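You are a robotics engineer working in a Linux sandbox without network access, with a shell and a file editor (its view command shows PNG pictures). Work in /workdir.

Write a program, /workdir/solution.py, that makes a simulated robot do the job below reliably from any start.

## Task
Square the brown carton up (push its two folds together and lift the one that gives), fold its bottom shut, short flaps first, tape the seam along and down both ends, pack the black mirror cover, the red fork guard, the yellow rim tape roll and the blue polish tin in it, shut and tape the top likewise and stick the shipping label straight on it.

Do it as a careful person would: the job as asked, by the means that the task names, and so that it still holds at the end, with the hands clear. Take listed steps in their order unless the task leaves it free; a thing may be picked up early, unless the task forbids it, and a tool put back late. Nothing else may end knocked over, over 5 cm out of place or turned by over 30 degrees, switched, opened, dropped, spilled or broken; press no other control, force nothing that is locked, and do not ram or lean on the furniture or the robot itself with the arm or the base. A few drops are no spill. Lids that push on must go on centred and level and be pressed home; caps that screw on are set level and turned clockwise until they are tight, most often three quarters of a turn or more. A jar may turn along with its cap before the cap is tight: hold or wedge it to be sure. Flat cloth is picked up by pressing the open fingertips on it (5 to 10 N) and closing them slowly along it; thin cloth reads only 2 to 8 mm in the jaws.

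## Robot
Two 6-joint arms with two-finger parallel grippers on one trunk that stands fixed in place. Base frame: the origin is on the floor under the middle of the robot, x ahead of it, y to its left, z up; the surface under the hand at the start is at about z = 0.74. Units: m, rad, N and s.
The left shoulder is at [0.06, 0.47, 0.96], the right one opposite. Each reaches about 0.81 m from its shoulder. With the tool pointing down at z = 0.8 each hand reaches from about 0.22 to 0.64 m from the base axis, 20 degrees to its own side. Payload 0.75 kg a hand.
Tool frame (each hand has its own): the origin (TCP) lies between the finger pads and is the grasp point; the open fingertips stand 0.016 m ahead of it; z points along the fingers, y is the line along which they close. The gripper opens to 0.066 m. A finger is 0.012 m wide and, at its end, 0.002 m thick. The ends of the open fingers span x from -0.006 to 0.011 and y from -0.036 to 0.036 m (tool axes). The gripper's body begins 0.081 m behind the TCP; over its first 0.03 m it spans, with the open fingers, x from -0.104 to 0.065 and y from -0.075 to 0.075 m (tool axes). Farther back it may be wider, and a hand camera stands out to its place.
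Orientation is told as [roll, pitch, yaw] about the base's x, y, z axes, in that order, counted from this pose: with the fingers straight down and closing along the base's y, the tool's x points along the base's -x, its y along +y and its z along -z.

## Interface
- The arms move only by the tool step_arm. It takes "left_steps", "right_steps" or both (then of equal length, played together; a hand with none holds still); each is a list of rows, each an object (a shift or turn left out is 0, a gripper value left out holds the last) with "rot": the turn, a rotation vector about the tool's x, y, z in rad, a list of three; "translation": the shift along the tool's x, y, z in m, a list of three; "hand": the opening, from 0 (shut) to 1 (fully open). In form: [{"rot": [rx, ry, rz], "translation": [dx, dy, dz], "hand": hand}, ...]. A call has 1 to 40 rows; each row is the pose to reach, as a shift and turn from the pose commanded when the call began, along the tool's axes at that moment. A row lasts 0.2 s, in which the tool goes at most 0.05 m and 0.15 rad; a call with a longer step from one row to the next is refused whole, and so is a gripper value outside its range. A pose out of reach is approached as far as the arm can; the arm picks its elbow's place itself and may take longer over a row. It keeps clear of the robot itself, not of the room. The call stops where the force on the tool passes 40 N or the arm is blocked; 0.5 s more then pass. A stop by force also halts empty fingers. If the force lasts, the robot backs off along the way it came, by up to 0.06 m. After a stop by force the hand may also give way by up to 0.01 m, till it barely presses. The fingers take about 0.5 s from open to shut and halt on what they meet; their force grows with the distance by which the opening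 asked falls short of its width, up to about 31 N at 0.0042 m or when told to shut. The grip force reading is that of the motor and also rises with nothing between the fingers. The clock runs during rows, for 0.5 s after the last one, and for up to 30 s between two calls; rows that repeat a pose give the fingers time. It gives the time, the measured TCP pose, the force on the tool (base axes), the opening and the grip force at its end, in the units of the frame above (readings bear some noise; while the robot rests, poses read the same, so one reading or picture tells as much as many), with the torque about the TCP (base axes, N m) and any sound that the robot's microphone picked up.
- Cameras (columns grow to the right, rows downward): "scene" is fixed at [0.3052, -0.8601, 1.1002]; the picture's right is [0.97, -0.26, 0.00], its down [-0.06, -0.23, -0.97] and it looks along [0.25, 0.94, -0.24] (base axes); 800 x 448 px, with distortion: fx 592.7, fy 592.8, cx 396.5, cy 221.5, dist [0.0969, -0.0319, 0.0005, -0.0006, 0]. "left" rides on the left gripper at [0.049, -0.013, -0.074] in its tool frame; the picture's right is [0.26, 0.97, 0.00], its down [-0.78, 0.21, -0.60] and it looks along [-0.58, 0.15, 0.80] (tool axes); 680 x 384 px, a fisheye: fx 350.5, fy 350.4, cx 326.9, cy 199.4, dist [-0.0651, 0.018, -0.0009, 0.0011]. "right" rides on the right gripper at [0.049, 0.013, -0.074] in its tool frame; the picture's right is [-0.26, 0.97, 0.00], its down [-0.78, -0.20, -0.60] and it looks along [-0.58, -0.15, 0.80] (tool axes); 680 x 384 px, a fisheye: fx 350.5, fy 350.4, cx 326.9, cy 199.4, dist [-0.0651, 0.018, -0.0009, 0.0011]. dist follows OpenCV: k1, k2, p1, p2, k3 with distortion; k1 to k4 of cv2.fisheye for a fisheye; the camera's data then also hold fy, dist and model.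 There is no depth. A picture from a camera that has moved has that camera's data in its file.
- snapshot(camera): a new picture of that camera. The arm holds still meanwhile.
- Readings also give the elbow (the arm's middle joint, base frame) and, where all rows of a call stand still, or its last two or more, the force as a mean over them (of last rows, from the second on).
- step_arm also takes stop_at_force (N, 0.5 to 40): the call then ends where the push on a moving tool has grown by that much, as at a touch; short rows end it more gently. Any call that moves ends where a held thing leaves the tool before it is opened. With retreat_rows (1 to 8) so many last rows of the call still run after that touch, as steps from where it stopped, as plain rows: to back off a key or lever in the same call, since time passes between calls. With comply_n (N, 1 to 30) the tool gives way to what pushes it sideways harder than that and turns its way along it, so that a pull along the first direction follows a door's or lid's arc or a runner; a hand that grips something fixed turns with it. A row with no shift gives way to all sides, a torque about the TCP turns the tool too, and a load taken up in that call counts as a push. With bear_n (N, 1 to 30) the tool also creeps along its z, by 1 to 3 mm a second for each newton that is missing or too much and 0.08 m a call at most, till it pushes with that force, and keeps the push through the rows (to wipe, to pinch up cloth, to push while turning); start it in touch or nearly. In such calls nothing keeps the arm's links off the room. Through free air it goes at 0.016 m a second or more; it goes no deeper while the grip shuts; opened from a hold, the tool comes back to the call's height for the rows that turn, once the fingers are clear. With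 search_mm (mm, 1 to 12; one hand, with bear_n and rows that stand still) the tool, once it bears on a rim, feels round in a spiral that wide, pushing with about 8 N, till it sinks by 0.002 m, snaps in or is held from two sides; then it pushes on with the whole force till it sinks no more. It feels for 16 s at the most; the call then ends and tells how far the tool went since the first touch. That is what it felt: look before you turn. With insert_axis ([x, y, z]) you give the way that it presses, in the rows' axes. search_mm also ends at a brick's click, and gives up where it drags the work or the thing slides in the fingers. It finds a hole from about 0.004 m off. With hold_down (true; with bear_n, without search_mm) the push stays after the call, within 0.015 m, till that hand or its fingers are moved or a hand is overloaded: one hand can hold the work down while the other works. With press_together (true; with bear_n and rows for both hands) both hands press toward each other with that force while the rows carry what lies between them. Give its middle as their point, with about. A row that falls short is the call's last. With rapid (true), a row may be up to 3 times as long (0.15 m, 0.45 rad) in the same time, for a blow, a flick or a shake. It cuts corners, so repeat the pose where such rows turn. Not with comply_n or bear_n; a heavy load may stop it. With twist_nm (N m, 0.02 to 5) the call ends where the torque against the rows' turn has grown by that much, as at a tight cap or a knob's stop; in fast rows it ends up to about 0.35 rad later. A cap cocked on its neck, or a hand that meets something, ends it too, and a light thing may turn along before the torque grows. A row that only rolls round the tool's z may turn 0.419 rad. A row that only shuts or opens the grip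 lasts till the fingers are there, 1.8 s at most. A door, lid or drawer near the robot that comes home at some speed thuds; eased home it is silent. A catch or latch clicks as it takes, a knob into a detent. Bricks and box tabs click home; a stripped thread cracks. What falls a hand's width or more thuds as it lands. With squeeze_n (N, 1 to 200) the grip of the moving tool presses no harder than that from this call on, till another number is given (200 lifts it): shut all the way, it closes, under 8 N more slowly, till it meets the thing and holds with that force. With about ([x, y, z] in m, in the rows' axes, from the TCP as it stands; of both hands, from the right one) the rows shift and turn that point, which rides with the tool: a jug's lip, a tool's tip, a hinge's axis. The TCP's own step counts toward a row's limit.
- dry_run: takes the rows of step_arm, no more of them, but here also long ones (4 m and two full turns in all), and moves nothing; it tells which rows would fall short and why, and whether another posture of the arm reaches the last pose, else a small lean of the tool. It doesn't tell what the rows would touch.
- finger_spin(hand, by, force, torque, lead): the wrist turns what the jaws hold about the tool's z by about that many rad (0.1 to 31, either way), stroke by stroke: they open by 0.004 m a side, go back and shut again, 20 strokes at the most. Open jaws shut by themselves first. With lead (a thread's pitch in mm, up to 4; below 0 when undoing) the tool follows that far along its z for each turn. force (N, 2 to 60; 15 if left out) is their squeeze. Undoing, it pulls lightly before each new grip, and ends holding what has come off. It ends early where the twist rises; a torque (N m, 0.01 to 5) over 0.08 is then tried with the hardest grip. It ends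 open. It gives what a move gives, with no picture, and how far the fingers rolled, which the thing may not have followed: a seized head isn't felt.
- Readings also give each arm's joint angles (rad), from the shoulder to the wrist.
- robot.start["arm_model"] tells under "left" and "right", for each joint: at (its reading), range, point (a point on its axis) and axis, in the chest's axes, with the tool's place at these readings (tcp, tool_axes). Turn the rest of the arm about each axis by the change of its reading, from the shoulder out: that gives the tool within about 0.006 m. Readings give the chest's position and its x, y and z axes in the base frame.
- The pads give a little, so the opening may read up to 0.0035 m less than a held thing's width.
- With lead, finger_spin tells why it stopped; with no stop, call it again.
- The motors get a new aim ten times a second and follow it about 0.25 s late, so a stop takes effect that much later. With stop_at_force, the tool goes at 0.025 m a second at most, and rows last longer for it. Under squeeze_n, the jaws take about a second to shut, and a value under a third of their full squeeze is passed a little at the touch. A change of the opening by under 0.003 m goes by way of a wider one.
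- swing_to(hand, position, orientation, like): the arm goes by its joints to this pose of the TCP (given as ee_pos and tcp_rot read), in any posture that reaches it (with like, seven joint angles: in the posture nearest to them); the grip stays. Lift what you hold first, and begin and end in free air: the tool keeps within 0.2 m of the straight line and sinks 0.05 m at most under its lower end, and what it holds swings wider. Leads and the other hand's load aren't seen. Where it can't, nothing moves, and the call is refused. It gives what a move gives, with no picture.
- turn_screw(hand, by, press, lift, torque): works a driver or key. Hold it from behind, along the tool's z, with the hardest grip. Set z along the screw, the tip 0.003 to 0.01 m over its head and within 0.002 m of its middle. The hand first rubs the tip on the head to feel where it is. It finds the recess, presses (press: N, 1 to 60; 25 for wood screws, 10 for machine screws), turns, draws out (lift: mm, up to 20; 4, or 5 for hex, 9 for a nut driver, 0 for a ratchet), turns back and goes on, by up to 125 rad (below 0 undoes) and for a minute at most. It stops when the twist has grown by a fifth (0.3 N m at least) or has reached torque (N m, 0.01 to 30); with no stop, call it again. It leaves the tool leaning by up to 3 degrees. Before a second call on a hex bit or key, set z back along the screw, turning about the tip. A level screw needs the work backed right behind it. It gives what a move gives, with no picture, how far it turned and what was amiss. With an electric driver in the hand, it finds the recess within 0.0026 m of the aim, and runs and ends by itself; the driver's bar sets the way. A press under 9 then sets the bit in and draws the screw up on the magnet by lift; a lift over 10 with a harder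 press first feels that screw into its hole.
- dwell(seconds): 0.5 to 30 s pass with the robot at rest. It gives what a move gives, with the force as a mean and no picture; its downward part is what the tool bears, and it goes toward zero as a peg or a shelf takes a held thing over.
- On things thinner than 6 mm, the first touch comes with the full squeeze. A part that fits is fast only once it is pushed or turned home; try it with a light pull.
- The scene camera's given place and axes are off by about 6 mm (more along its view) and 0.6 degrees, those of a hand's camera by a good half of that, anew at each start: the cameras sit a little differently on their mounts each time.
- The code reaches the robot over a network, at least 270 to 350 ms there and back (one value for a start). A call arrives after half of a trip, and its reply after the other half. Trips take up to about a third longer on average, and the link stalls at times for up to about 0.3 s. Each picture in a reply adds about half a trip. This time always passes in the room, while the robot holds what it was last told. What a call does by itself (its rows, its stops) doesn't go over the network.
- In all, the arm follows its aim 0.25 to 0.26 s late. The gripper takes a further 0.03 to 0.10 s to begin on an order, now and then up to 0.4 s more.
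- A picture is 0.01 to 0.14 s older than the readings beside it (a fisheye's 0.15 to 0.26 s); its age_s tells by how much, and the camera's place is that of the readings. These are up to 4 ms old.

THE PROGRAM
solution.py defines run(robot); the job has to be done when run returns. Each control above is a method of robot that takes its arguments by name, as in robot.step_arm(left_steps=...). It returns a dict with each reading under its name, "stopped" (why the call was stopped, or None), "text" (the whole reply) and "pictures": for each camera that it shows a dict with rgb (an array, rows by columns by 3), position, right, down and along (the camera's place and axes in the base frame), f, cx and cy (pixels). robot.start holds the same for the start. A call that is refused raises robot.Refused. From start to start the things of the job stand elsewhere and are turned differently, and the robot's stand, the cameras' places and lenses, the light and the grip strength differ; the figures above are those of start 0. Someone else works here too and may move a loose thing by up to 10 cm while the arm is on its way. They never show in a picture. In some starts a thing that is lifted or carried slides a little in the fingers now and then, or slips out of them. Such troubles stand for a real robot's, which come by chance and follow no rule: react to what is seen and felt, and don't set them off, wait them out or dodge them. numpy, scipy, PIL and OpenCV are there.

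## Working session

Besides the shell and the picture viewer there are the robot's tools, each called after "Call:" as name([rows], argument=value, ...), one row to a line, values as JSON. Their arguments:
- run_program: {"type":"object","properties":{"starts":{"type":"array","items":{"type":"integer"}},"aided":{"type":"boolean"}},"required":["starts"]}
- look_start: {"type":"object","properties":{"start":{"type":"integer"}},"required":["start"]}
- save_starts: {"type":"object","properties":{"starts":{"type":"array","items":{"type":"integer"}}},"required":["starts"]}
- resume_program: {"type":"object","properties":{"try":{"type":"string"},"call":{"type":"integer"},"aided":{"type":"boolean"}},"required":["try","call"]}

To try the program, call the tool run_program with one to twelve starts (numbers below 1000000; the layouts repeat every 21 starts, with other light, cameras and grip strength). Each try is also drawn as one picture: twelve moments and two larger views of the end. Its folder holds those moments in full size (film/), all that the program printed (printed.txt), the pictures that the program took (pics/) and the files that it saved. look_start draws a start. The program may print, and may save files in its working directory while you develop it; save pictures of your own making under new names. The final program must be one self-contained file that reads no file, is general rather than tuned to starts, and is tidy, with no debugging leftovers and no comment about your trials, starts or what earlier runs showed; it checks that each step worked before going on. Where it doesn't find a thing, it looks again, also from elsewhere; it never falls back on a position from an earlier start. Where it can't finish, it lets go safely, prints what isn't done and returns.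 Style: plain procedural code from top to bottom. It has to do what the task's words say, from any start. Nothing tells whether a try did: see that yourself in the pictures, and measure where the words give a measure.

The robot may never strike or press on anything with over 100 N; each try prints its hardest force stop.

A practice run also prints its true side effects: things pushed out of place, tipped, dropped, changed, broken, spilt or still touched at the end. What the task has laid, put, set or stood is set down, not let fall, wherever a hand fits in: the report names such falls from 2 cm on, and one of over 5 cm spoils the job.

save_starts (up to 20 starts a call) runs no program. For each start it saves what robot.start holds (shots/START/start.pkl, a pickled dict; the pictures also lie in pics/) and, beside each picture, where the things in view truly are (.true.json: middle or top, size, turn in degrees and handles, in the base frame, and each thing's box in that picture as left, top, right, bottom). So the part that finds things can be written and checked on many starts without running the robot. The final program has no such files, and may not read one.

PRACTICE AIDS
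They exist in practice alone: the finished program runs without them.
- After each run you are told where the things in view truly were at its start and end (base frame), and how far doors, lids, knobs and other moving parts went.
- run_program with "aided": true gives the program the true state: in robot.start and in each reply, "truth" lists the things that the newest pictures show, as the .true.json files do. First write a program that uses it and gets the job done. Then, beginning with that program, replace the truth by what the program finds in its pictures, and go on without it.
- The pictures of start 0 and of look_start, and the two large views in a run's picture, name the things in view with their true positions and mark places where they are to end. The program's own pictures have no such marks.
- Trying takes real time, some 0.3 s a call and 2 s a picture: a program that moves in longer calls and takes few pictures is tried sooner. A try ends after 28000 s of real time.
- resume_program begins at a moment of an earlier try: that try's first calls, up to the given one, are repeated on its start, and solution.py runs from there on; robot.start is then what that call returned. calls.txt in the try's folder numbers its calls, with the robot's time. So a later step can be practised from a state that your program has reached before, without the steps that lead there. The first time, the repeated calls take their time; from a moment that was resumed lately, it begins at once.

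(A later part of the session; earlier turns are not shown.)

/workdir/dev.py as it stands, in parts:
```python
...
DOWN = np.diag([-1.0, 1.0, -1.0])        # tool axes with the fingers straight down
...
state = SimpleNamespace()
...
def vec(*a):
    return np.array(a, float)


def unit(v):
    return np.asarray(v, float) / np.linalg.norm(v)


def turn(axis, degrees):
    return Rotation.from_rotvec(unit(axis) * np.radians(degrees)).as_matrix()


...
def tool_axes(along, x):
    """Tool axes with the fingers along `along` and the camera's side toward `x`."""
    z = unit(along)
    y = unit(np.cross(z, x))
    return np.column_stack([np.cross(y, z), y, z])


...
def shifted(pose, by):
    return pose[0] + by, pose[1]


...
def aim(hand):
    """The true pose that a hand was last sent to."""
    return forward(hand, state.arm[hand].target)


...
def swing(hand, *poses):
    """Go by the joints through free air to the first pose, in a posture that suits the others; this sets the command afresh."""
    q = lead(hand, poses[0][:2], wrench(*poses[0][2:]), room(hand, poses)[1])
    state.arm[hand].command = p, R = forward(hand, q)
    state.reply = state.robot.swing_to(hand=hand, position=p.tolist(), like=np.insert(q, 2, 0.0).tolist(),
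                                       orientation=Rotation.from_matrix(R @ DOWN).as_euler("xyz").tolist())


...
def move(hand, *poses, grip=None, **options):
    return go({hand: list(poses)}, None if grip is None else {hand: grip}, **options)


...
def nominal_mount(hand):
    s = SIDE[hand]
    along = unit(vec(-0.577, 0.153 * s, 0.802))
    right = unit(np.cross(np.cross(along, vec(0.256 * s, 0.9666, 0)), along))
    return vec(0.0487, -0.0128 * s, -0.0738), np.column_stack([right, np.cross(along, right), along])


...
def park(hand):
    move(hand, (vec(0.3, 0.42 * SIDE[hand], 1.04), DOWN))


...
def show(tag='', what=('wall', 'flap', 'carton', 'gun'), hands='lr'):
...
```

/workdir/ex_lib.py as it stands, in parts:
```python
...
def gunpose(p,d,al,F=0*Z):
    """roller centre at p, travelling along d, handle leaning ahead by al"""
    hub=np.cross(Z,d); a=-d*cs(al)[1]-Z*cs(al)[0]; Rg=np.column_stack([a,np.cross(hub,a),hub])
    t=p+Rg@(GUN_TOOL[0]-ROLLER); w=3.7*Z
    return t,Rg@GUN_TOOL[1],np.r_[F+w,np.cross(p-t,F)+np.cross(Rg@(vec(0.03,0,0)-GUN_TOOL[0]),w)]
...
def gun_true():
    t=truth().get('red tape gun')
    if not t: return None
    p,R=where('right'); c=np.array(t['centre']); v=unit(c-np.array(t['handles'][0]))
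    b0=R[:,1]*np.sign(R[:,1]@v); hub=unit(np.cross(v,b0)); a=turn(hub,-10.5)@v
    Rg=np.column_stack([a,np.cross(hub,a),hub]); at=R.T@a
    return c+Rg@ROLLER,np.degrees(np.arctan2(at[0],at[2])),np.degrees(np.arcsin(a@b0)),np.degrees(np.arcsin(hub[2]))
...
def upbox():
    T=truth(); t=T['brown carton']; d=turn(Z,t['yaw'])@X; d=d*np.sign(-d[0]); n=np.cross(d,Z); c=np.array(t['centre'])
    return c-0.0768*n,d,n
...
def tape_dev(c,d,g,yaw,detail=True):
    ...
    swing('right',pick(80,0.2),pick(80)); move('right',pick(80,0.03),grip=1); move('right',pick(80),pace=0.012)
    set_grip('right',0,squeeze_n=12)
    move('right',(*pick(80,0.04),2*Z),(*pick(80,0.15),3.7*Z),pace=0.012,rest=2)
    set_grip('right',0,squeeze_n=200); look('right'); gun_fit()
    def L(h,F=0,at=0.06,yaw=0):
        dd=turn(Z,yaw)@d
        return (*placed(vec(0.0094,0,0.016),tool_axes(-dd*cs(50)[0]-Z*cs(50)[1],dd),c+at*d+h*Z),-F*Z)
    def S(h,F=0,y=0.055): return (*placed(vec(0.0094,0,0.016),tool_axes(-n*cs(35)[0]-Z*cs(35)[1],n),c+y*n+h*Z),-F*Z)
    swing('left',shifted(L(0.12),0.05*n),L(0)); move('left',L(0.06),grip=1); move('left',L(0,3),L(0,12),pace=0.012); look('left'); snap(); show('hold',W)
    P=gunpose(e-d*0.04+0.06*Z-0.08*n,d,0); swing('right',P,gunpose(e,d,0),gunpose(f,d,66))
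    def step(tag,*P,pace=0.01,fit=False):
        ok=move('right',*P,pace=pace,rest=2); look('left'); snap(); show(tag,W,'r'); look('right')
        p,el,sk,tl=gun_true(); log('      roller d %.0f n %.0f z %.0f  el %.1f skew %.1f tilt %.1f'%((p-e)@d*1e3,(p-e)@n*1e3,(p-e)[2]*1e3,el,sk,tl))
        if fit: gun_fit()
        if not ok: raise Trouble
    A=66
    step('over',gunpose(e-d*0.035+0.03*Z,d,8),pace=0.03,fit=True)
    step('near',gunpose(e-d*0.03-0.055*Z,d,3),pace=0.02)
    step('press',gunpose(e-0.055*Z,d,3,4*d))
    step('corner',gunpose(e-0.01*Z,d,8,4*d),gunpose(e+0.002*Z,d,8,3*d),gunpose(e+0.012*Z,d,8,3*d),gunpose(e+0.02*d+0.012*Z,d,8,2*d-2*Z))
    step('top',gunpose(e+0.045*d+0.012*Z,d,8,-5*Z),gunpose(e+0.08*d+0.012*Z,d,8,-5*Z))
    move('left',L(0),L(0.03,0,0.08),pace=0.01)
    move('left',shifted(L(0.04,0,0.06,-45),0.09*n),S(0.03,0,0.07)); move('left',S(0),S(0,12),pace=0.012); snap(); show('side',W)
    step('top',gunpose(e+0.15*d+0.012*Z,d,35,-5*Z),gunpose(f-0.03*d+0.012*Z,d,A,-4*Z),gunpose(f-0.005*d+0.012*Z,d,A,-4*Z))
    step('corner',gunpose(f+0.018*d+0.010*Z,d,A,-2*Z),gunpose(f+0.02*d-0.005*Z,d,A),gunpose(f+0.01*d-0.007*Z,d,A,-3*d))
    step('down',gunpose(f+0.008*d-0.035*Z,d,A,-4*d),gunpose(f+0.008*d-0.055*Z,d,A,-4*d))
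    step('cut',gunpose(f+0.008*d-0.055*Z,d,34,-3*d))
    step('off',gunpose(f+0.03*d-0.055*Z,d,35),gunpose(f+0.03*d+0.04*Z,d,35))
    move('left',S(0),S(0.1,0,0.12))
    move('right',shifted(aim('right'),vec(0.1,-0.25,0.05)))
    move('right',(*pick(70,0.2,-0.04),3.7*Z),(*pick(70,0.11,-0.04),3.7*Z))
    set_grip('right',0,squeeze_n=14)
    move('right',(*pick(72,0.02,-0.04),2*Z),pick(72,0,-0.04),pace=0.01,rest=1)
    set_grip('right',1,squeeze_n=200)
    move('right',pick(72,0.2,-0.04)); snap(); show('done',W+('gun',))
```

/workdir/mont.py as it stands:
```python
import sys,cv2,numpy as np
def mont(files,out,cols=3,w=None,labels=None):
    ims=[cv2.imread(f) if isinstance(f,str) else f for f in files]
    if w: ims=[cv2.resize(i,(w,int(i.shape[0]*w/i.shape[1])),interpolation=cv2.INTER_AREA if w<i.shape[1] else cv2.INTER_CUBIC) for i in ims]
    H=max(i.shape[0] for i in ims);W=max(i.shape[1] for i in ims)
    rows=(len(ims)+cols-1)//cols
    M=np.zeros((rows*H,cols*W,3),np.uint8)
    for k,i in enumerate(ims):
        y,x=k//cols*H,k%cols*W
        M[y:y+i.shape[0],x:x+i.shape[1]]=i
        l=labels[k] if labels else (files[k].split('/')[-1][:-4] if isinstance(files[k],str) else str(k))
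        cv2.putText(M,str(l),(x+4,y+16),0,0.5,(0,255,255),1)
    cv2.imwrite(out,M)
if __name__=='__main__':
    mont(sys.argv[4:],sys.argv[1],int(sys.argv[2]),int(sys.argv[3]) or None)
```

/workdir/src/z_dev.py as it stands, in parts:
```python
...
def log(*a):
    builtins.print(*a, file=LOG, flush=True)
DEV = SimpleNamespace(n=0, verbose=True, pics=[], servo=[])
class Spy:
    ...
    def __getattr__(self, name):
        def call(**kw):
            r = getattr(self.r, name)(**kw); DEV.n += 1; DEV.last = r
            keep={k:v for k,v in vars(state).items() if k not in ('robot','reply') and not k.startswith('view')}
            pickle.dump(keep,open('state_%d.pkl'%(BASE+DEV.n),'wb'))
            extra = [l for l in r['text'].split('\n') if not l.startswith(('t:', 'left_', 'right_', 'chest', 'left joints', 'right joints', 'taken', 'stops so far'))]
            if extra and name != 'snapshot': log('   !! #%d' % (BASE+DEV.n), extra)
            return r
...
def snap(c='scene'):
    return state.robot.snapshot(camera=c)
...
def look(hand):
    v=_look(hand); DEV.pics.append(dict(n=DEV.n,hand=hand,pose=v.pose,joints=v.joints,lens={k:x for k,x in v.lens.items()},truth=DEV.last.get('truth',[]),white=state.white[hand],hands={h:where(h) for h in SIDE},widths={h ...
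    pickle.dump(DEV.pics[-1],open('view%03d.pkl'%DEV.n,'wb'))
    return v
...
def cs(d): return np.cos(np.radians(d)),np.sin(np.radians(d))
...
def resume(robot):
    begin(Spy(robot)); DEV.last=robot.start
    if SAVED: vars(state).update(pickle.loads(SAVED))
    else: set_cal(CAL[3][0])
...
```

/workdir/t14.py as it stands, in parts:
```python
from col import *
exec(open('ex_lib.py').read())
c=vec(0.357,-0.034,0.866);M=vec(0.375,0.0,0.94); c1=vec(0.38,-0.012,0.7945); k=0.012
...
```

```bash
cd /workdir
cat > exp.py <<'E'
def run(robot):
    global GUN_TOOL
    resume(robot)
    c=vec(0.357,-0.034,0.9205); d=turn(Z,160)@X; n=np.cross(d,Z); f0=c+d*0.1085
    GUN_TOOL=(vec(-51.2,-17.2,-20.6)/1000,tool_axes(vec(cs(43)[0],0,-cs(43)[1]),X))
    def step(*P,pace=0.01):
        move('right',*P,pace=pace,rest=2); t=[l[6:].replace(' ','') for l in state.reply['text'].split('\n') if l.startswith('heard')]; snap()
        p,el,sk,tl=gun_true(); return '(%.0f %.0f %.0f s%.0f t%.0f)%s'%((p-f0)@d*1e3,(p-f0)@n*1e3,(p-f0)[2]*1e3,sk,tl,''.join(t))
    DEV.quiet=True
    for A,over,zin,off,F in ((66,26,-15,0,3),(66,38,-25,0,3),(56,24,-12,0,3),(49,24,-12,0,3),(66,24,-12,12,3),(66,24,-12,-10,3),(66,24,-12,0,1.2)):
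        f=f0+n*off/1000; o=d*over/1000; z=Z*zin/1000
        out=[step(gunpose(f-0.05*d+0.012*Z,d,A,-4*Z)),step(gunpose(f-0.005*d+0.012*Z,d,A,-4*Z)),step(gunpose(f+o+0.01*Z,d,A,-1*Z),gunpose(f+o+z,d,A)),step(gunpose(f+0.01*d+z,d,A,-F*d))]
        out+=[step(gunpose(f+0.01*d-k*Z,d,A,-F*d)) for k in (0.05,0.085)]
        out+=[step(gunpose(f+0.01*d-0.085*Z,d,32,-3*d)),step(gunpose(f+0.035*d-0.085*Z,d,35),gunpose(f+0.035*d+0.04*Z,d,50),gunpose(f-0.05*d+0.035*Z,d,60),pace=0.02)]
        log((A,over,zin,off,F),' '.join(out))
        move('left',(*aim('left'),-12*Z))
    move('left',shifted(aim('left'),0.08*Z))
    move('right',shifted(aim('right'),vec(0.1,-0.25,0.05)))
    move('left',(vec(0.21,0.05,0.99),turn(Z,-20)@turn(Y,-10)@DOWN),rest=2); look('left')
E
sed -i "s/if extra and name != 'snapshot': log/if getattr(DEV,'quiet',0): extra=[l for l in extra if not l.startswith('heard')]\n            if extra and name != 'snapshot': log/" src/z_dev.py; ./mk 036 184
```

```text
(no output)
```

Call:
resume_program(try="036_start3", call=184, aided=true)

```text
start 3: the program ran to its end; ended at 583 s after 123 calls; force stops 0; side effects: ct gun is still touched; picture: runs/047_start3/film.png
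truly, at the start (base frame, m): brown carton middle [0.38, 0.145, 0.742], turned -90.0 degrees; black mirror cover middle [0.309, 0.455, 0.755], turned -99.0 degrees; brown carton inside top [0.335, 0.145, 0.818], turned -90.0 degrees; red fork guard middle [0.476, 0.427, 0.753], turned 81.0 degrees; yellow rim tape roll middle [0.571, 0.298, 0.75], turned 113.0 degrees; blue polish tin middle [0.444, 0.308, 0.754], turned 96.0 degrees; shipping label middle [0.535, -0.185, 0.815], turned -90.0 degrees; brown carton back bottom flap middle [0.291, -0.005, 0.751], turned to 0.0 degrees (shut 90.0, open 0.0); brown carton right bottom flap middle [0.295, -0.035, 0.744], turned to -0.0 degrees (shut 90.0, open 0.0); brown carton back wall middle [0.38, -0.005, 0.751], turned to 178.0 degrees (shut 90.0, open 0.0); brown carton right wall middle [0.38, -0.035, 0.744], turned to 2.0 degrees (shut 90.0, open 0.0); brown carton front bottom flap middle [0.291, 0.145, 0.742], turned to 0.0 degrees (shut 90.0, open 0.0); brown carton left bottom flap middle [0.295, 0.175, 0.748], turned to 0.0 degrees (shut 90.0, open 0.0); brown carton back top flap middle [0.469, -0.005, 0.751], turned to 0.0 degrees (shut 90.0, open 0.0); brown carton right top flap middle [0.465, -0.035, 0.744], turned to -0.0 degrees (shut 90.0, open 0.0); brown carton left wall middle [0.38, 0.175, 0.748], turned to 2.0 degrees (shut 90.0, open 0.0)
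truly, at the end (base frame, m): brown carton middle [0.394, 0.035, 0.866], turned 160.0 degrees; black mirror cover middle [0.309, 0.455, 0.755], turned -99.0 degrees; brown carton inside top [0.368, -0.038, 0.911], turned 160.0 degrees; red fork guard middle [0.476, 0.427, 0.753], turned 81.0 degrees; yellow rim tape roll middle [0.571, 0.298, 0.75], turned 113.0 degrees; blue polish tin middle [0.444, 0.308, 0.754], turned 96.0 degrees; shipping label middle [0.535, -0.185, 0.815], turned -90.0 degrees; red tape gun middle [0.308, -0.232, 1.108], turned -25.0 degrees; brown carton right bottom flap middle [0.302, -0.014, 0.913], turned to 90.0 degrees (shut 90.0, open 0.0); brown carton right wall middle [0.266, -0.001, 0.866], turned to 88.8 degrees (shut 90.0, open 0.0); brown carton front bottom flap middle [0.381, -0.001, 0.917], turned to 90.3 degrees (shut 90.0, open 0.0); brown carton back bottom flap middle [0.352, -0.073, 0.918], turned to 89.3 degrees (shut 90.0, open 0.0); brown carton right top flap middle [0.266, -0.001, 0.782], turned to 0.0 degrees (shut 90.0, open 0.0); brown carton back wall middle [0.339, -0.109, 0.866], turned to 91.2 degrees (shut 90.0, open 0.0); brown carton left bottom flap middle [0.431, -0.06, 0.913], turned to 90.0 degrees (shut 90.0, open 0.0); brown carton front top flap middle [0.394, 0.034, 0.778], turned to 1.1 degrees (shut 90.0, open 0.0)
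truly, parts that move: brown carton back bottom flap turns from 90 (shut) to 0 (open) degrees: 0 at the start, -1.4 to 90.3 on the way, 89.3 at the end; brown carton right bottom flap turns from 90 (shut) to 0 (open) degrees: -0 at the start, -0 to 138.3 on the way, 90 at the end; brown carton back wall turns from 90 (shut) to 0 (open) degrees: 178 at the start, 45 to 178 on the way, 91.2 at the end; brown carton right wall turns from 90 (shut) to 0 (open) degrees: 2 at the start, 2 to 135 on the way, 88.8 at the end; brown carton front bottom flap turns from 90 (shut) to 0 (open) degrees: 0 at the start, -2.6 to 90.3 on the way, 90.3 at the end; brown carton left bottom flap turns from 90 (shut) to 0 (open) degrees: 0 at the start, 0 to 142.4 on the way, 90 at the end; brown carton back top flap turns from 90 (shut) to 0 (open) degrees: 0 at the start, -0.4 to 1.4 on the way, -0 at the end; brown carton right top flap turns from 90 (shut) to 0 (open) degrees: -0 at the start, -0 to -0 on the way, 0 at the end
```

```bash
cd /workdir; cat runs/047_start3/log.txt; cp $(ls runs/047_start3/pics/*left.png | tail -1) tmp/m1.png
```

```text
(66, 26, -15, 0, 3) (-55 0 11 s1 t0) (-0 -2 4 s-0 t0) (23 1 -11 s-0 t1) (6 -3 -17 s-2 t3) (6 -5 -48 s-2 t3)snap,rip (6 -5 -82 s-2 t3) (25 -5 -80 s-3 t4) (-50 -4 27 s-3 t3)
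(66, 38, -25, 0, 3) (-48 -5 10 s-0 t1)snap,rip (1 -9 4 s0 t1)rip (34 -7 -22 s-0 t3) (5 -9 -26 s-1 t4) (6 -9 -45 s-1 t3) (7 -9 -82 s-2 t3)rip (24 -5 -80 s-3 t4) (-49 -9 27 s-3 t3)
(56, 24, -12, 0, 3) (-48 -7 12 s-0 t2)snap,rip (4 -10 2 s-0 t2)rip (21 -10 -10 s-1 t3) (6 -8 -15 s-2 t4)rip (6 -9 -46 s-2 t4) (7 -9 -83 s-3 t4) (24 -6 -80 s-3 t5) (-50 -8 27 s-3 t3)snap
(49, 24, -12, 0, 3) (-49 -8 12 s0 t2)rip (5 -10 0 s-1 t3)rip (22 -8 -11 s-0 t3) (4 -10 -15 s-2 t5)rip (4 -8 -48 s-2 t4) (4 -11 -84 s-2 t4) (21 -7 -81 s-2 t5) (-50 -8 26 s-2 t3)snap
(66, 24, -12, 12, 3) (-51 -4 11 s0 t2)rip (1 -1 3 s0 t2)rip (21 -2 -8 s-0 t3) (5 -6 -15 s-2 t5)rip (5 -5 -45 s-2 t4) (5 -6 -81 s-2 t4) (18 1 -79 s-2 t6) (-50 -3 27 s-3 t4)snap
(66, 24, -12, -10, 3) (-50 -19 13 s1 t1) (3 -19 -2 s-1 t1) (21 -16 -9 s-0 t2) (3 -20 -13 s-2 t4) (2 -22 -46 s-2 t3) (4 -21 -83 s-2 t3) (20 -17 -82 s-2 t4) (-51 -17 28 s-2 t3)
(66, 24, -12, 0, 1.2) (-52 -10 12 s1 t1)rip (3 -13 -4 s-1 t2)rip (21 -8 -11 s-1 t3) (2 -11 -14 s-1 t4)rip (2 -9 -47 s-1 t3) (2 -10 -81 s-1 t3) (18 -4 -81 s-2 t4) (-53 -6 29 s-2 t3)snap
```

View /workdir/tmp/m1.png

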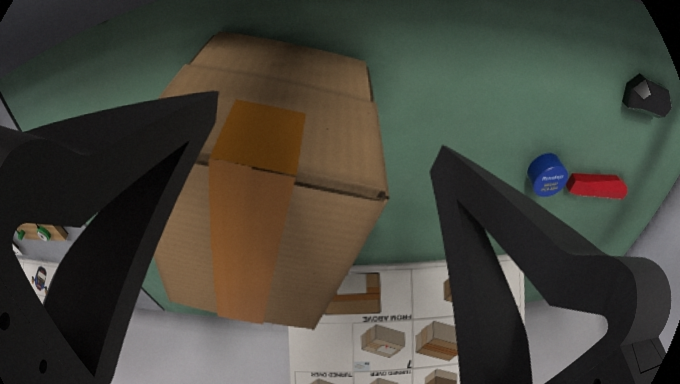

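```bash
cd /workdir; cat > exp.py <<'E'
def run(robot):
    global GUN_TOOL
    resume(robot)
    GUN_TOOL=(vec(-51.2,-17.2,-20.6)/1000,tool_axes(vec(cs(43)[0],0,-cs(43)[1]),X))
    def step(*P,pace=0.01):
        move('right',*P,pace=pace,rest=2); t=[l[6:].replace(' ','') for l in state.reply['text'].split('\n') if l.startswith('heard')]; snap()
        p,el,sk,tl=gun_true(); return '(%.0f %.0f %.0f s%.0f)%s'%((p-f0)@d*1e3,(p-f0)@n*1e3,(p-f0)[2]*1e3,sk,''.join(t).upper())
    DEV.quiet=True
    for A,over,zin,off,F in ((66,24,-12,3,5),(66,36,-22,3,5),(56,24,-12,3,5),(49,24,-12,3,5),(66,20,-6,3,5),(66,24,-12,14,5),(66,24,-12,-6,5)):
        snap(); c,d,n=upbox(); c[2]=0.9205; f0=c+d*0.1085
        f=f0+n*off/1000; o=d*over/1000; z=Z*zin/1000
        out=[step(gunpose(f-0.05*d+0.012*Z,d,A,-5*Z)),step(gunpose(f-0.03*d+0.012*Z,d,A,-5*Z)),step(gunpose(f-0.005*d+0.012*Z,d,A,-4*Z)),step(gunpose(f+o+0.01*Z,d,A,-1*Z),gunpose(f+o+z,d,A)),step(gunpose(f+0.008*d+z,d,A,-F*d))]
        out+=[step(gunpose(f+0.008*d-k*Z,d,A,-F*d)) for k in (0.028,0.042,0.056,0.07)]
        out+=[step(gunpose(f+0.008*d-0.06*Z,d,32,-3*d)),step(gunpose(f+0.035*d-0.06*Z,d,35),gunpose(f+0.035*d+0.04*Z,d,50),gunpose(f-0.05*d+0.035*Z,d,60),pace=0.02)]
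        log((A,over,zin,off,F),' '.join(out))
    move('left',shifted(aim('left'),0.08*Z))
    move('right',shifted(aim('right'),vec(0.1,-0.25,0.05)))
    move('left',(vec(0.21,0.05,0.99),turn(Z,-20)@turn(Y,-10)@DOWN),rest=2); look('left')
E
./mk 036 184
```

```text
(no output)
```

Call:
resume_program(try="036_start3", call=184, aided=true)

```text
start 3: the program ran to its end; ended at 617 s after 165 calls; force stops 0; side effects: ct gun is still touched; picture: runs/048_start3/film.png
truly, at the start (base frame, m): brown carton middle [0.38, 0.145, 0.742], turned -90.0 degrees; black mirror cover middle [0.309, 0.455, 0.755], turned -99.0 degrees; brown carton inside top [0.335, 0.145, 0.818], turned -90.0 degrees; red fork guard middle [0.476, 0.427, 0.753], turned 81.0 degrees; yellow rim tape roll middle [0.571, 0.298, 0.75], turned 113.0 degrees; blue polish tin middle [0.444, 0.308, 0.754], turned 96.0 degrees; shipping label middle [0.535, -0.185, 0.815], turned -90.0 degrees; brown carton back bottom flap middle [0.291, -0.005, 0.751], turned to 0.0 degrees (shut 90.0, open 0.0); brown carton right bottom flap middle [0.295, -0.035, 0.744], turned to -0.0 degrees (shut 90.0, open 0.0); brown carton back wall middle [0.38, -0.005, 0.751], turned to 178.0 degrees (shut 90.0, open 0.0); brown carton right wall middle [0.38, -0.035, 0.744], turned to 2.0 degrees (shut 90.0, open 0.0); brown carton front bottom flap middle [0.291, 0.145, 0.742], turned to 0.0 degrees (shut 90.0, open 0.0); brown carton left bottom flap middle [0.295, 0.175, 0.748], turned to 0.0 degrees (shut 90.0, open 0.0); brown carton back top flap middle [0.469, -0.005, 0.751], turned to 0.0 degrees (shut 90.0, open 0.0); brown carton right top flap middle [0.465, -0.035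, 0.744], turned to -0.0 degrees (shut 90.0, open 0.0); brown carton left wall middle [0.38, 0.175, 0.748], turned to 2.0 degrees (shut 90.0, open 0.0)
truly, at the end (base frame, m): brown carton middle [0.41, 0.029, 0.866], turned 165.0 degrees; black mirror cover middle [0.309, 0.455, 0.755], turned -99.0 degrees; brown carton inside top [0.39, -0.045, 0.911], turned 165.0 degrees; red fork guard middle [0.476, 0.427, 0.753], turned 81.0 degrees; yellow rim tape roll middle [0.571, 0.298, 0.75], turned 113.0 degrees; blue polish tin middle [0.444, 0.308, 0.754], turned 96.0 degrees; shipping label middle [0.535, -0.185, 0.815], turned -90.0 degrees; red tape gun middle [0.33, -0.262, 1.103], turned -24.0 degrees; brown carton right bottom flap middle [0.322, -0.027, 0.913], turned to 90.0 degrees (shut 90.0, open 0.0); brown carton right wall middle [0.286, -0.016, 0.866], turned to 88.9 degrees (shut 90.0, open 0.0); brown carton front bottom flap middle [0.4, -0.008, 0.917], turned to 90.3 degrees (shut 90.0, open 0.0); brown carton back bottom flap middle [0.377, -0.082, 0.918], turned to 89.3 degrees (shut 90.0, open 0.0); brown carton right top flap middle [0.286, -0.016, 0.782], turned to 0.0 degrees (shut 90.0, open 0.0); brown carton back wall middle [0.367, -0.118, 0.866], turned to 91.1 degrees (shut 90.0, open 0.0); brown carton left bottom flap middle [0.455, -0.062, 0.913], turned to 90.0 degrees (shut 90.0, open 0.0); brown carton front top flap middle [0.41, 0.028, 0.778], turned to 1.0 degrees (shut 90.0, open 0.0)
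truly, parts that move: brown carton back bottom flap turns from 90 (shut) to 0 (open) degrees: 0 at the start, 0 to 90.3 on the way, 89.3 at the end; brown carton right bottom flap turns from 90 (shut) to 0 (open) degrees: -0 at the start, -0 to 90 on the way, 90 at the end; brown carton back wall turns from 90 (shut) to 0 (open) degrees: 178 at the start, 91.1 to 178 on the way, 91.1 at the end; brown carton right wall turns from 90 (shut) to 0 (open) degrees: 2 at the start, 2 to 88.9 on the way, 88.9 at the end; brown carton front bottom flap turns from 90 (shut) to 0 (open) degrees: 0 at the start, 0 to 90.3 on the way, 90.3 at the end; brown carton left bottom flap turns from 90 (shut) to 0 (open) degrees: 0 at the start, 0 to 90 on the way, 90 at the end; brown carton back top flap turns from 90 (shut) to 0 (open) degrees: 0 at the start, 0 to 0 on the way, -0 at the end; brown carton right top flap turns from 90 (shut) to 0 (open) degrees: -0 at the start, -0 to -0 on the way, 0 at the end
```

```bash
cd /workdir; cat runs/048_start3/log.txt; python3 - <<'E'
import glob,cv2,numpy as np
from mont import *
d='runs/048_start3/pics/'
S=sorted(glob.glob(d+'*scene.png'),key=lambda x:int(x.split('/')[-1].split('_')[0]))[-84:]
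def crop(f,x,y,w=100,h=130,s=1.3): return cv2.resize(np.clip(cv2.imread(f)[y:y+h,x:x+w]*1.4,0,255).astype(np.uint8),None,fx=s,fy=s,interpolation=cv2.INTER_CUBIC)
mont([crop(f,235,140) for f in S[:48]],'tmp/m1.png',12,None,None)
E
```

```text
(66, 24, -12, 3, 5) (-53 -0 10 s2) (-35 1 12 s2)RIP (-9 0 10 s2) (19 3 -9 s-0) (13 -2 -22 s-6)RIP (13 -3 -32 s-6) (12 -2 -46 s-5)RIP (13 -3 -62 s-6) (13 -5 -76 s-6) (25 -2 -61 s-8) (-44 5 19 s-6)
(66, 36, -22, 3, 5) (-51 4 10 s1)SNAP,RIP (-35 2 10 s1)RIP (-11 2 12 s1)RIP (31 3 -20 s-1) (12 -3 -33 s-6)RIP (13 -4 -37 s-6) (12 -3 -46 s-6)RIP (12 -3 -61 s-6) (12 -6 -75 s-6) (23 -5 -62 s-7) (-46 4 20 s-5)
(56, 24, -12, 3, 5) (-51 2 11 s1)SNAP,RIP (-35 0 12 s1)RIP (-12 2 12 s1)RIP (18 4 -10 s-0) (9 -4 -27 s-7)RIP (8 -5 -37 s-7) (8 -3 -50 s-7)RIP (8 -5 -64 s-7) (9 -6 -79 s-8) (22 -1 -63 s-7) (-47 3 18 s-5)
(49, 24, -12, 3, 5) (-55 -2 12 s1)SNAP,RIP (-39 -2 11 s1)RIP (-14 -5 11 s2)RIP (17 -1 -13 s-0) (14 -8 -26 s-8)RIP (12 -7 -36 s-7) (13 -10 -52 s-8)RIP (13 -10 -66 s-8) (13 -9 -77 s-8) (29 -5 -64 s-8) (-46 -3 16 s-6)
(66, 20, -6, 3, 5) (-56 -7 12 s2)SNAP,RIP (-40 -9 12 s2)RIP (-17 -8 13 s3)RIP (14 -5 -6 s-1) (10 -15 -26 s-8)RIP (10 -16 -41 s-8)RIP (10 -18 -56 s-8) (10 -20 -69 s-8) (10 -20 -83 s-8) (27 -17 -66 s-8) (-45 -17 16 s-6)
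(66, 24, -12, 14, 5) (-52 -12 11 s1)SNAP,RIP (-39 -15 12 s3)RIP (-13 -15 11 s2) (16 -8 -10 s-0) (9 -15 -31 s-8)RIP (9 -15 -40 s-8) (9 -17 -54 s-8) (11 -19 -69 s-8) (10 -19 -81 s-8) (28 -18 -65 s-8) (-44 -17 16 s-7)
(66, 24, -12, -6, 5) (-57 -35 13 s3) (-38 -38 11 s3) (-14 -36 12 s3) (15 -22 -13 s-1) (6 -26 -33 s-8) (7 -26 -42 s-8) (7 -26 -55 s-8) (7 -27 -70 s-8) (7 -28 -84 s-8) (23 -25 -68 s-7) (-48 -26 15 s-6)
```

View /workdir/tmp/m1.png

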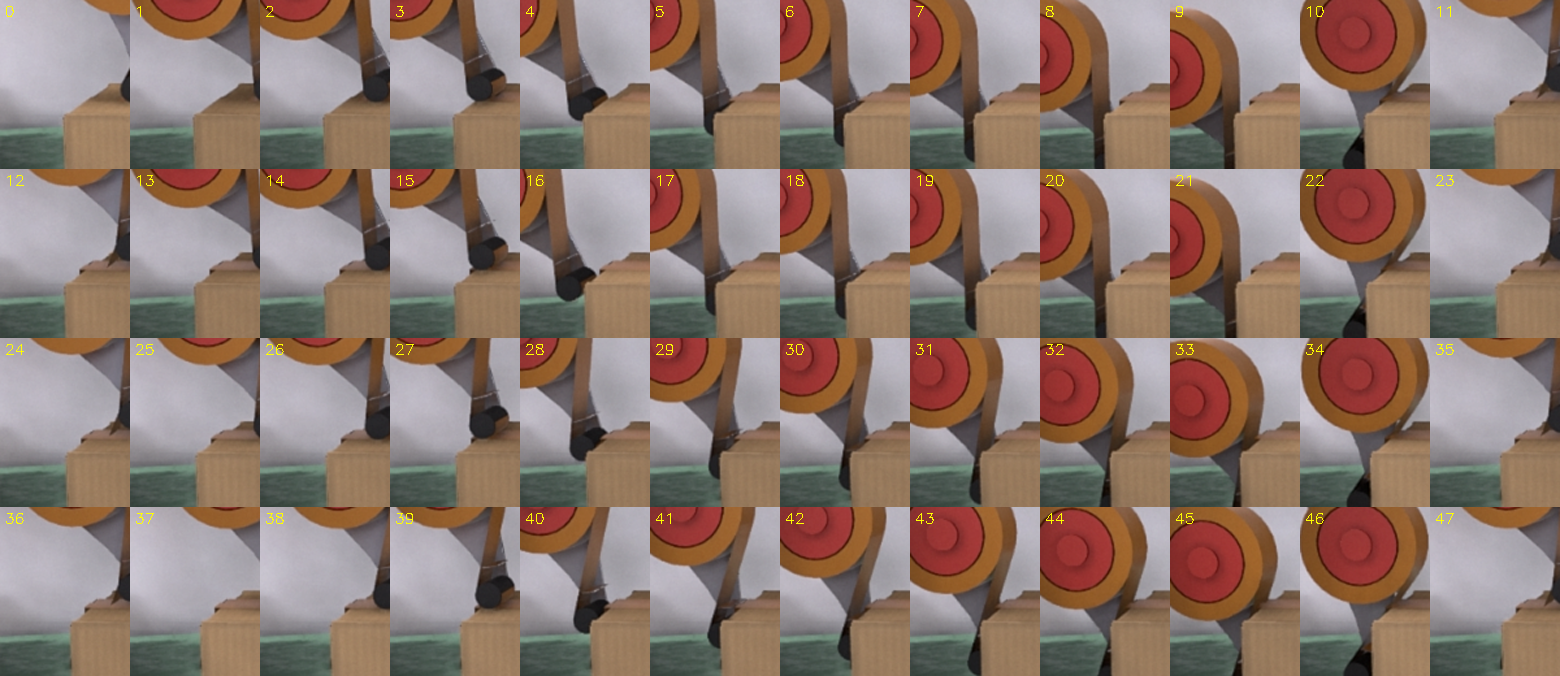

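```bash
cd /workdir
cat > exp.py <<'E'
def run(robot):
    global GUN_TOOL
    resume(robot)
    GUN_TOOL=(vec(-51.2,-17.2,-20.6)/1000,tool_axes(vec(cs(43)[0],0,-cs(43)[1]),X))
    def step(*P,pace=0.01):
        move('right',*P,pace=pace,rest=2); t=[l[6:].replace(' ','') for l in state.reply['text'].split('\n') if l.startswith('heard')]; snap()
        p,el,sk,tl=gun_true(); return '(%.0f %.0f %.0f s%.0f)%s'%((p-f0)@d*1e3,(p-f0)@n*1e3,(p-f0)[2]*1e3,sk,''.join(t).upper())
    DEV.quiet=True
    move('left',(*aim('left'),-19*Z))
    for A,deep,cut,F in ((58,44,44,5),(58,56,56,5),(58,34,34,5),(58,70,36,5),(58,44,44,2)):
        snap(); c,d,n=upbox(); c[2]=0.9205; f0=c+d*0.1085
        f=f0+n*0.006; o=d*0.026; z=-Z*0.012
        out=[step(gunpose(f-0.05*d+0.012*Z,d,A,-6*Z),gunpose(f-0.005*d+0.012*Z,d,A,-5*Z)),step(gunpose(f+o+0.01*Z,d,A,-1*Z),gunpose(f+o+z,d,A))]
        out+=[step(gunpose(f+0.008*d+z,d,A,-5*d),gunpose(f+0.008*d-deep/1000*Z,d,A,-5*d))]
        out+=[step(gunpose(f+0.008*d-cut/1000*Z,d,a,-F*d)) for a in (48,42,36,30)]
        out+=[step(gunpose(f+0.04*d-cut/1000*Z,d,35),gunpose(f+0.04*d+0.04*Z,d,50),gunpose(f-0.05*d+0.035*Z,d,60),pace=0.02)]
        log((A,deep,cut,F),' '.join(out))
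    move('left',shifted(aim('left'),0.08*Z))
    move('right',shifted(aim('right'),vec(0.1,-0.25,0.05)))
    move('left',(vec(0.21,0.05,0.99),turn(Z,-20)@turn(Y,-10)@DOWN),rest=2); look('left')
E
./mk 036 184
```

```text
(no output)
```

Call:
resume_program(try="036_start3", call=184, aided=true)

```text
start 3: the program ran to its end; ended at 527 s after 90 calls; force stops 0; side effects: ct gun is still touched; picture: runs/049_start3/film.png
truly, at the start (base frame, m): brown carton middle [0.38, 0.145, 0.742], turned -90.0 degrees; black mirror cover middle [0.309, 0.455, 0.755], turned -99.0 degrees; brown carton inside top [0.335, 0.145, 0.818], turned -90.0 degrees; red fork guard middle [0.476, 0.427, 0.753], turned 81.0 degrees; yellow rim tape roll middle [0.571, 0.298, 0.75], turned 113.0 degrees; blue polish tin middle [0.444, 0.308, 0.754], turned 96.0 degrees; shipping label middle [0.535, -0.185, 0.815], turned -90.0 degrees; brown carton back bottom flap middle [0.291, -0.005, 0.751], turned to 0.0 degrees (shut 90.0, open 0.0); brown carton right bottom flap middle [0.295, -0.035, 0.744], turned to -0.0 degrees (shut 90.0, open 0.0); brown carton back wall middle [0.38, -0.005, 0.751], turned to 178.0 degrees (shut 90.0, open 0.0); brown carton right wall middle [0.38, -0.035, 0.744], turned to 2.0 degrees (shut 90.0, open 0.0); brown carton front bottom flap middle [0.291, 0.145, 0.742], turned to 0.0 degrees (shut 90.0, open 0.0); brown carton left bottom flap middle [0.295, 0.175, 0.748], turned to 0.0 degrees (shut 90.0, open 0.0); brown carton back top flap middle [0.469, -0.005, 0.751], turned to 0.0 degrees (shut 90.0, open 0.0); brown carton right top flap middle [0.465, -0.035, 0.744], turned to -0.0 degrees (shut 90.0, open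 0.0); brown carton left wall middle [0.38, 0.175, 0.748], turned to 2.0 degrees (shut 90.0, open 0.0)
truly, at the end (base frame, m): brown carton middle [0.393, 0.034, 0.866], turned 160.0 degrees; black mirror cover middle [0.309, 0.455, 0.755], turned -99.0 degrees; brown carton inside top [0.366, -0.038, 0.911], turned 160.0 degrees; red fork guard middle [0.476, 0.427, 0.753], turned 81.0 degrees; yellow rim tape roll middle [0.571, 0.298, 0.75], turned 113.0 degrees; blue polish tin middle [0.444, 0.308, 0.754], turned 96.0 degrees; shipping label middle [0.535, -0.185, 0.815], turned -90.0 degrees; red tape gun middle [0.324, -0.241, 1.099], turned -27.0 degrees; brown carton right bottom flap middle [0.3, -0.014, 0.913], turned to 90.0 degrees (shut 90.0, open 0.0); brown carton right wall middle [0.264, 0.0, 0.866], turned to 88.8 degrees (shut 90.0, open 0.0); brown carton front bottom flap middle [0.38, -0.001, 0.917], turned to 90.3 degrees (shut 90.0, open 0.0); brown carton back bottom flap middle [0.35, -0.073, 0.917], turned to 89.6 degrees (shut 90.0, open 0.0); brown carton right top flap middle [0.265, 0.0, 0.782], turned to 0.0 degrees (shut 90.0, open 0.0); brown carton back wall middle [0.337, -0.109, 0.866], turned to 91.2 degrees (shut 90.0, open 0.0); brown carton left bottom flap middle [0.429, -0.06, 0.913], turned to 90.0 degrees (shut 90.0, open 0.0); brown carton front top flap middle [0.393, 0.034, 0.778], turned to 0.8 degrees (shut 90.0, open 0.0)
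truly, parts that move: brown carton back bottom flap turns from 90 (shut) to 0 (open) degrees: 0 at the start, 0 to 90.3 on the way, 89.6 at the end; brown carton right bottom flap turns from 90 (shut) to 0 (open) degrees: -0 at the start, -0 to 90 on the way, 90 at the end; brown carton back wall turns from 90 (shut) to 0 (open) degrees: 178 at the start, 91.2 to 178 on the way, 91.2 at the end; brown carton right wall turns from 90 (shut) to 0 (open) degrees: 2 at the start, 2 to 88.8 on the way, 88.8 at the end; brown carton front bottom flap turns from 90 (shut) to 0 (open) degrees: 0 at the start, 0 to 90.3 on the way, 90.3 at the end; brown carton left bottom flap turns from 90 (shut) to 0 (open) degrees: 0 at the start, 0 to 90 on the way, 90 at the end; brown carton back top flap turns from 90 (shut) to 0 (open) degrees: 0 at the start, 0 to 0.4 on the way, 0.4 at the end; brown carton right top flap turns from 90 (shut) to 0 (open) degrees: -0 at the start, -0 to -0 on the way, 0 at the end
```

```bash
cd /workdir; cat runs/049_start3/log.txt
```

```text
(58, 44, 44, 5) (-10 -0 11 s2)RIP (22 6 -9 s-0) (15 -4 -54 s-8)RIP (14 -4 -57 s-8) (15 -6 -56 s-8)SNAP (18 -6 -54 s-8) (20 -3 -50 s-8) (-46 5 18 s-5)
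(58, 56, 56, 5) (-14 1 11 s2)RIP,RIP (19 3 -11 s-0) (13 -8 -69 s-8)RIP (13 -9 -72 s-8) (14 -7 -64 s-8)SNAP (17 -3 -60 s-8) (20 -1 -55 s-7) (-44 -1 14 s-6)
(58, 34, 34, 5) (-16 1 11 s3)RIP,RIP (19 5 -14 s-1) (12 -4 -46 s-8)RIP (14 -7 -50 s-8) (14 -7 -48 s-8)SNAP (17 -5 -47 s-8) (20 -7 -45 s-8) (-46 -4 13 s-7)
(58, 70, 36, 5) (-18 -8 12 s3)RIP,RIP (18 -2 -12 s-0) (13 -12 -83 s-8)RIP (15 -12 -55 s-9)SNAP (16 -13 -52 s-8) (18 -11 -51 s-8) (21 -14 -48 s-9) (-51 -7 13 s-6)
(58, 44, 44, 2) (-22 -17 13 s5)RIP,RIP (18 -6 -19 s-2) (16 -14 -59 s-7)RIP (16 -16 -65 s-7)SNAP (18 -16 -63 s-7) (22 -13 -58 s-7) (26 -12 -55 s-6) (-50 -15 13 s-6)
```

```bash
cd /workdir; python3 - <<'E'
s=open('ex_lib.py').read()
a=s.index("    A=66\n    step('over'"); b=s.index("    move('left',S(0),S(0.1,0,0.12))")
s=s[:a]+'''    A=58
    step('over',gunpose(e-d*0.035+0.03*Z,d,6),pace=0.03,fit=True)
    step('near',gunpose(e-d*0.03-0.058*Z,d,0),pace=0.02)
    step('press',gunpose(e+0.005*d-0.052*Z,d,0,5*d))
    step('up',gunpose(e+0.005*d-0.004*Z,d,2,5*d))
    step('corner',gunpose(e+0.008*d+0*Z,d,4),gunpose(e+0.008*d+0.018*Z,d,6),gunpose(e+0.018*d+0.016*Z,d,6))
    step('top',gunpose(e+0.02*d+0.012*Z,d,6,1*d-6*Z),gunpose(e+0.08*d+0.012*Z,d,8,-6*Z))
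    move('left',L(0),L(0.03,0,0.08),pace=0.01)
    move('left',shifted(L(0.04,0,0.06,-45),0.09*n),S(0.03,0,0.07)); move('left',S(0),S(0,18),pace=0.012); snap(); show('side',W)
    f=f+0.003*n
    step('top',gunpose(e+0.15*d+0.012*Z,d,40,-6*Z),gunpose(f-0.03*d+0.012*Z,d,A,-6*Z),gunpose(f-0.003*d+0.012*Z,d,A,-5*Z))
    step('corner',gunpose(f+0.028*d+0.010*Z,d,A,-1*Z),gunpose(f+0.028*d-0.012*Z,d,A))
    step('down',gunpose(f+0.008*d-0.012*Z,d,A,-5*d),gunpose(f+0.008*d-0.043*Z,d,A,-5*d))
    step('cut',gunpose(f+0.008*d-0.043*Z,d,36,-5*d))
    step('off',gunpose(f+0.035*d-0.043*Z,d,36),gunpose(f+0.035*d+0.04*Z,d,36))
'''+s[b:]
s=s.replace("L(0,3),L(0,12),pace","L(0,3),L(0,16),pace")
s+='''
def aimcam(hand,at,target,x):
    """camera at `at` looking at target, camera side of the tool toward x"""
    p,A=nominal_mount(hand); along=unit(target-at); T=tool_axes(along,x); C=tool_axes(A[:,2],X)
    R=T@C.T; return at-R@p,R
'''
open('ex_lib.py','w').write(s)
E
cat > exp.py <<'E'
def run(robot):
    resume(robot)
    snap(); c,d,n=upbox(); c[2]=0.849
    try: tape_dev(c,d,vec(0.368,-0.277,0.769),8)
    except Trouble: return
    e=c-0.1085*d; f=c+0.1085*d
    P=aimcam('right',e-0.09*d-0.03*n+0.13*Z,e-0.02*Z,-d-n); swing('right',P); look('right'); park('right')
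    P=aimcam('left',f+0.09*d+0.03*n+0.13*Z,f-0.02*Z,d+0.5*n); swing('left',P); look('left')
E
./mk 045 365
```

```text
(no output)
```

Call:
resume_program(try="045_start3", call=365, aided=true)

```text
start 3: the program ran to its end; ended at 860 s after 76 calls; force stops 0; side effects: none; picture: runs/050_start3/film.png
truly, at the start (base frame, m): brown carton middle [0.38, 0.145, 0.742], turned -90.0 degrees; black mirror cover middle [0.309, 0.455, 0.755], turned -99.0 degrees; brown carton inside top [0.335, 0.145, 0.818], turned -90.0 degrees; red fork guard middle [0.476, 0.427, 0.753], turned 81.0 degrees; yellow rim tape roll middle [0.571, 0.298, 0.75], turned 113.0 degrees; blue polish tin middle [0.444, 0.308, 0.754], turned 96.0 degrees; shipping label middle [0.535, -0.185, 0.815], turned -90.0 degrees; brown carton back bottom flap middle [0.291, -0.005, 0.751], turned to 0.0 degrees (shut 90.0, open 0.0); brown carton right bottom flap middle [0.295, -0.035, 0.744], turned to -0.0 degrees (shut 90.0, open 0.0); brown carton back wall middle [0.38, -0.005, 0.751], turned to 178.0 degrees (shut 90.0, open 0.0); brown carton right wall middle [0.38, -0.035, 0.744], turned to 2.0 degrees (shut 90.0, open 0.0); brown carton front bottom flap middle [0.291, 0.145, 0.742], turned to 0.0 degrees (shut 90.0, open 0.0); brown carton left bottom flap middle [0.295, 0.175, 0.748], turned to 0.0 degrees (shut 90.0, open 0.0); brown carton back top flap middle [0.469, -0.005, 0.751], turned to 0.0 degrees (shut 90.0, open 0.0); brown carton right top flap middle [0.465, -0.035, 0.744], turned to -0.0 degrees (shut 90.0, open 0.0); brown carton left wall middle [0.38, 0.175, 0.748], turned to 2.0 degrees (shut 90.0, open 0.0)
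truly, at the end (base frame, m): brown carton middle [0.391, 0.049, 0.792], turned -20.0 degrees; shipping label middle [0.535, -0.185, 0.815], turned -90.0 degrees; brown carton left top flap middle [0.302, 0.0, 0.839], turned to 90.0 degrees (shut 90.0, open 0.0); brown carton left wall middle [0.266, 0.012, 0.792], turned to 88.8 degrees (shut 90.0, open 0.0); brown carton front top flap middle [0.378, 0.013, 0.843], turned to 90.3 degrees (shut 90.0, open 0.0); brown carton back top flap middle [0.355, -0.06, 0.843], turned to 90.0 degrees (shut 90.0, open 0.0); brown carton back wall middle [0.342, -0.096, 0.792], turned to 91.2 degrees (shut 90.0, open 0.0); brown carton back bottom flap middle [0.355, -0.06, 0.742], turned to 90.0 degrees (shut 90.0, open 0.0); brown carton right top flap middle [0.431, -0.047, 0.839], turned to 90.1 degrees (shut 90.0, open 0.0); brown carton right wall middle [0.467, -0.06, 0.792], turned to 88.8 degrees (shut 90.0, open 0.0); red tape gun middle [0.375, -0.284, 0.769], turned 6.0 degrees; red tail lamp middle [0.391, -0.604, 0.76], turned -90.0 degrees; red tail lens middle [0.233, -0.615, 0.752], turned -90.0 degrees; red lamp lead middle [0.325, -0.658, 0.761]; lead board middle [0.417, -0.642, 0.749], turned -90.0 degrees; green lamp lead middle [0.454, -0.658, 0.761]
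truly, parts that move: brown carton back bottom flap turns from 90 (shut) to 0 (open) degrees: 0 at the start, 0 to 90 on the way, 90 at the end; brown carton right bottom flap turns from 90 (shut) to 0 (open) degrees: -0 at the start, -0 to 89.9 on the way, 89.7 at the end; brown carton back wall turns from 90 (shut) to 0 (open) degrees: 178 at the start, 91.1 to 178 on the way, 91.2 at the end; brown carton right wall turns from 90 (shut) to 0 (open) degrees: 2 at the start, 2 to 88.9 on the way, 88.8 at the end; brown carton front bottom flap turns from 90 (shut) to 0 (open) degrees: 0 at the start, 0 to 90.2 on the way, 90 at the end; brown carton left bottom flap turns from 90 (shut) to 0 (open) degrees: 0 at the start, 0 to 89.9 on the way, 89.7 at the end; brown carton back top flap turns from 90 (shut) to 0 (open) degrees: 0 at the start, -42.4 to 90.3 on the way, 90 at the end; brown carton right top flap turns from 90 (shut) to 0 (open) degrees: -0 at the start, -0 to 147.7 on the way, 90.1 at the end
```

```bash
cd /workdir; cut -c1-125 runs/050_start3/log.txt | sed 's/BTF 90, //'; tail -1 runs/050_start3/calls.txt; python3 - <<'E'
import glob,cv2,numpy as np
d='runs/050_start3/pics/'
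cv2.imwrite('tmp/m1.png',np.hstack([cv2.imread(sorted(glob.glob(d+'*%s.png'%h))[-1]) for h in ('right','left')]))
E
```

```text
   gun el 41.8 skew 10.1 [-46.7 -12.5  -7.6] roller [ 0.49  -0.313  0.802]
#379 hold L e[-2 -1 -5] F[ 3 -6 16] w66 R e[0 2 1] F[ 1  1 -6] w22 | carton [0.392, 0.049, 0.792] y-20 t90, FTF 90, L
#383 over R e[-2  2  3] F[-8 -6 -7] w22 | carton [0.392, 0.049, 0.792] y-20 t90, FTF 90, LTF 90, RTF 90
      roller d -38 n -15 z 28  el 42.6 skew -0.2 tilt 0.6
   gun el 42.6 skew 10.3 [-52.4 -17.5 -20.8] roller [ 0.499 -0.087  0.877]
#387 near R e[0 0 3] F[ 0  1 -2] w22 | carton [0.392, 0.049, 0.792] y-20 t90, FTF 90, LTF 90, RTF 90
      roller d -33 n 3 z -55  el 42.2 skew 0.2 tilt -0.9
   !! #389 ['heard: rip']
#391 press R e[ 4 -1 -5] F[15  3 -5] w23 | carton [0.391, 0.049, 0.792] y-20 t90, FTF 90, LTF 90, RTF 90
      roller d -16 n 2 z -59  el 42.5 skew 7.8 tilt -0.1
   !! #393 ['heard: snap, rip']
#395 up R e[ 3 -2 -7] F[ 7 -2 -8] w23 | carton [0.391, 0.049, 0.792] y-20 t90, FTF 90, LTF 90, RTF 90
      roller d -14 n 1 z -12  el 42.5 skew 7.6 tilt -0.0
#399 corner R e[ 1  1 -5] F[ 9  6 -2] w22 | carton [0.391, 0.049, 0.792] y-20 t90, FTF 90, LTF 90, RTF 90
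      roller d 15 n -2 z 9  el 43.2 skew 0.5 tilt 0.9
   !! #401 ['heard: rip, rip']
#403 top R e[ 3 -1 -2] F[5 4 4] w22 | carton [0.391, 0.049, 0.792] y-20 t90, FTF 90, LTF 90, RTF 90
      roller d 74 n -2 z 8  el 43.5 skew 0.2 tilt 1.0
   !! #406 ['heard: rip']
#408 side L e[-2  2 -5] F[ 2 -1 22] w66 R e[ 2 -2 -2] F[3 2 2] w22 | carton [0.391, 0.049, 0.792] y-20 t90, FTF 90, L
   !! #409 ['heard: rip, rip, rip, rip, rip']
#411 top R e[ 1 -1 -3] F[ 2 -6  0] w22 | carton [0.391, 0.049, 0.792] y-20 t90, FTF 90, LTF 90, RTF 90
      roller d 209 n 3 z 9  el 43.6 skew 1.9 tilt -0.1
#415 corner R e[0 0 1] F[ 0  2 -2] w22 | carton [0.391, 0.049, 0.792] y-20 t90, FTF 90, LTF 90, RTF 90
      roller d 240 n 2 z -10  el 44.5 skew -0.3 tilt 1.5
   !! #417 ['heard: rip']
#419 down R e[ 6 -1  3] F[-5  2 -2] w23 | carton [0.391, 0.049, 0.792] y-20 t90, FTF 90, LTF 90, RTF 90
      roller d 231 n -27 z -50  el 51.9 skew -8.1 tilt 6.9
   !! #421 ['heard: snap']
#423 cut R e[ 2  0 -5] F[-6  9 -5] w23 | carton [0.391, 0.049, 0.792] y-20 t90, FTF 90, LTF 90, RTF 90
      roller d 237 n -28 z -52  el 51.8 skew -8.6 tilt 9.6
#427 off R e[ 0  2 -6] F[ 1  0 -7] w22 | carton [0.391, 0.049, 0.792] y-20 t90, FTF 90, LTF 90, RTF 90
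      roller d 267 n -17 z 29  el 49.9 skew -6.1 tilt 6.6
#436 done L e[2 1 0] F[ 3 -2 -2] w66 R e[ 1 -2 -1] F[ 0  0 -4] w66 | carton [0.391, 0.049, 0.792] y-20 t90, FTF 90, L
441 859.6 s snapshot
```

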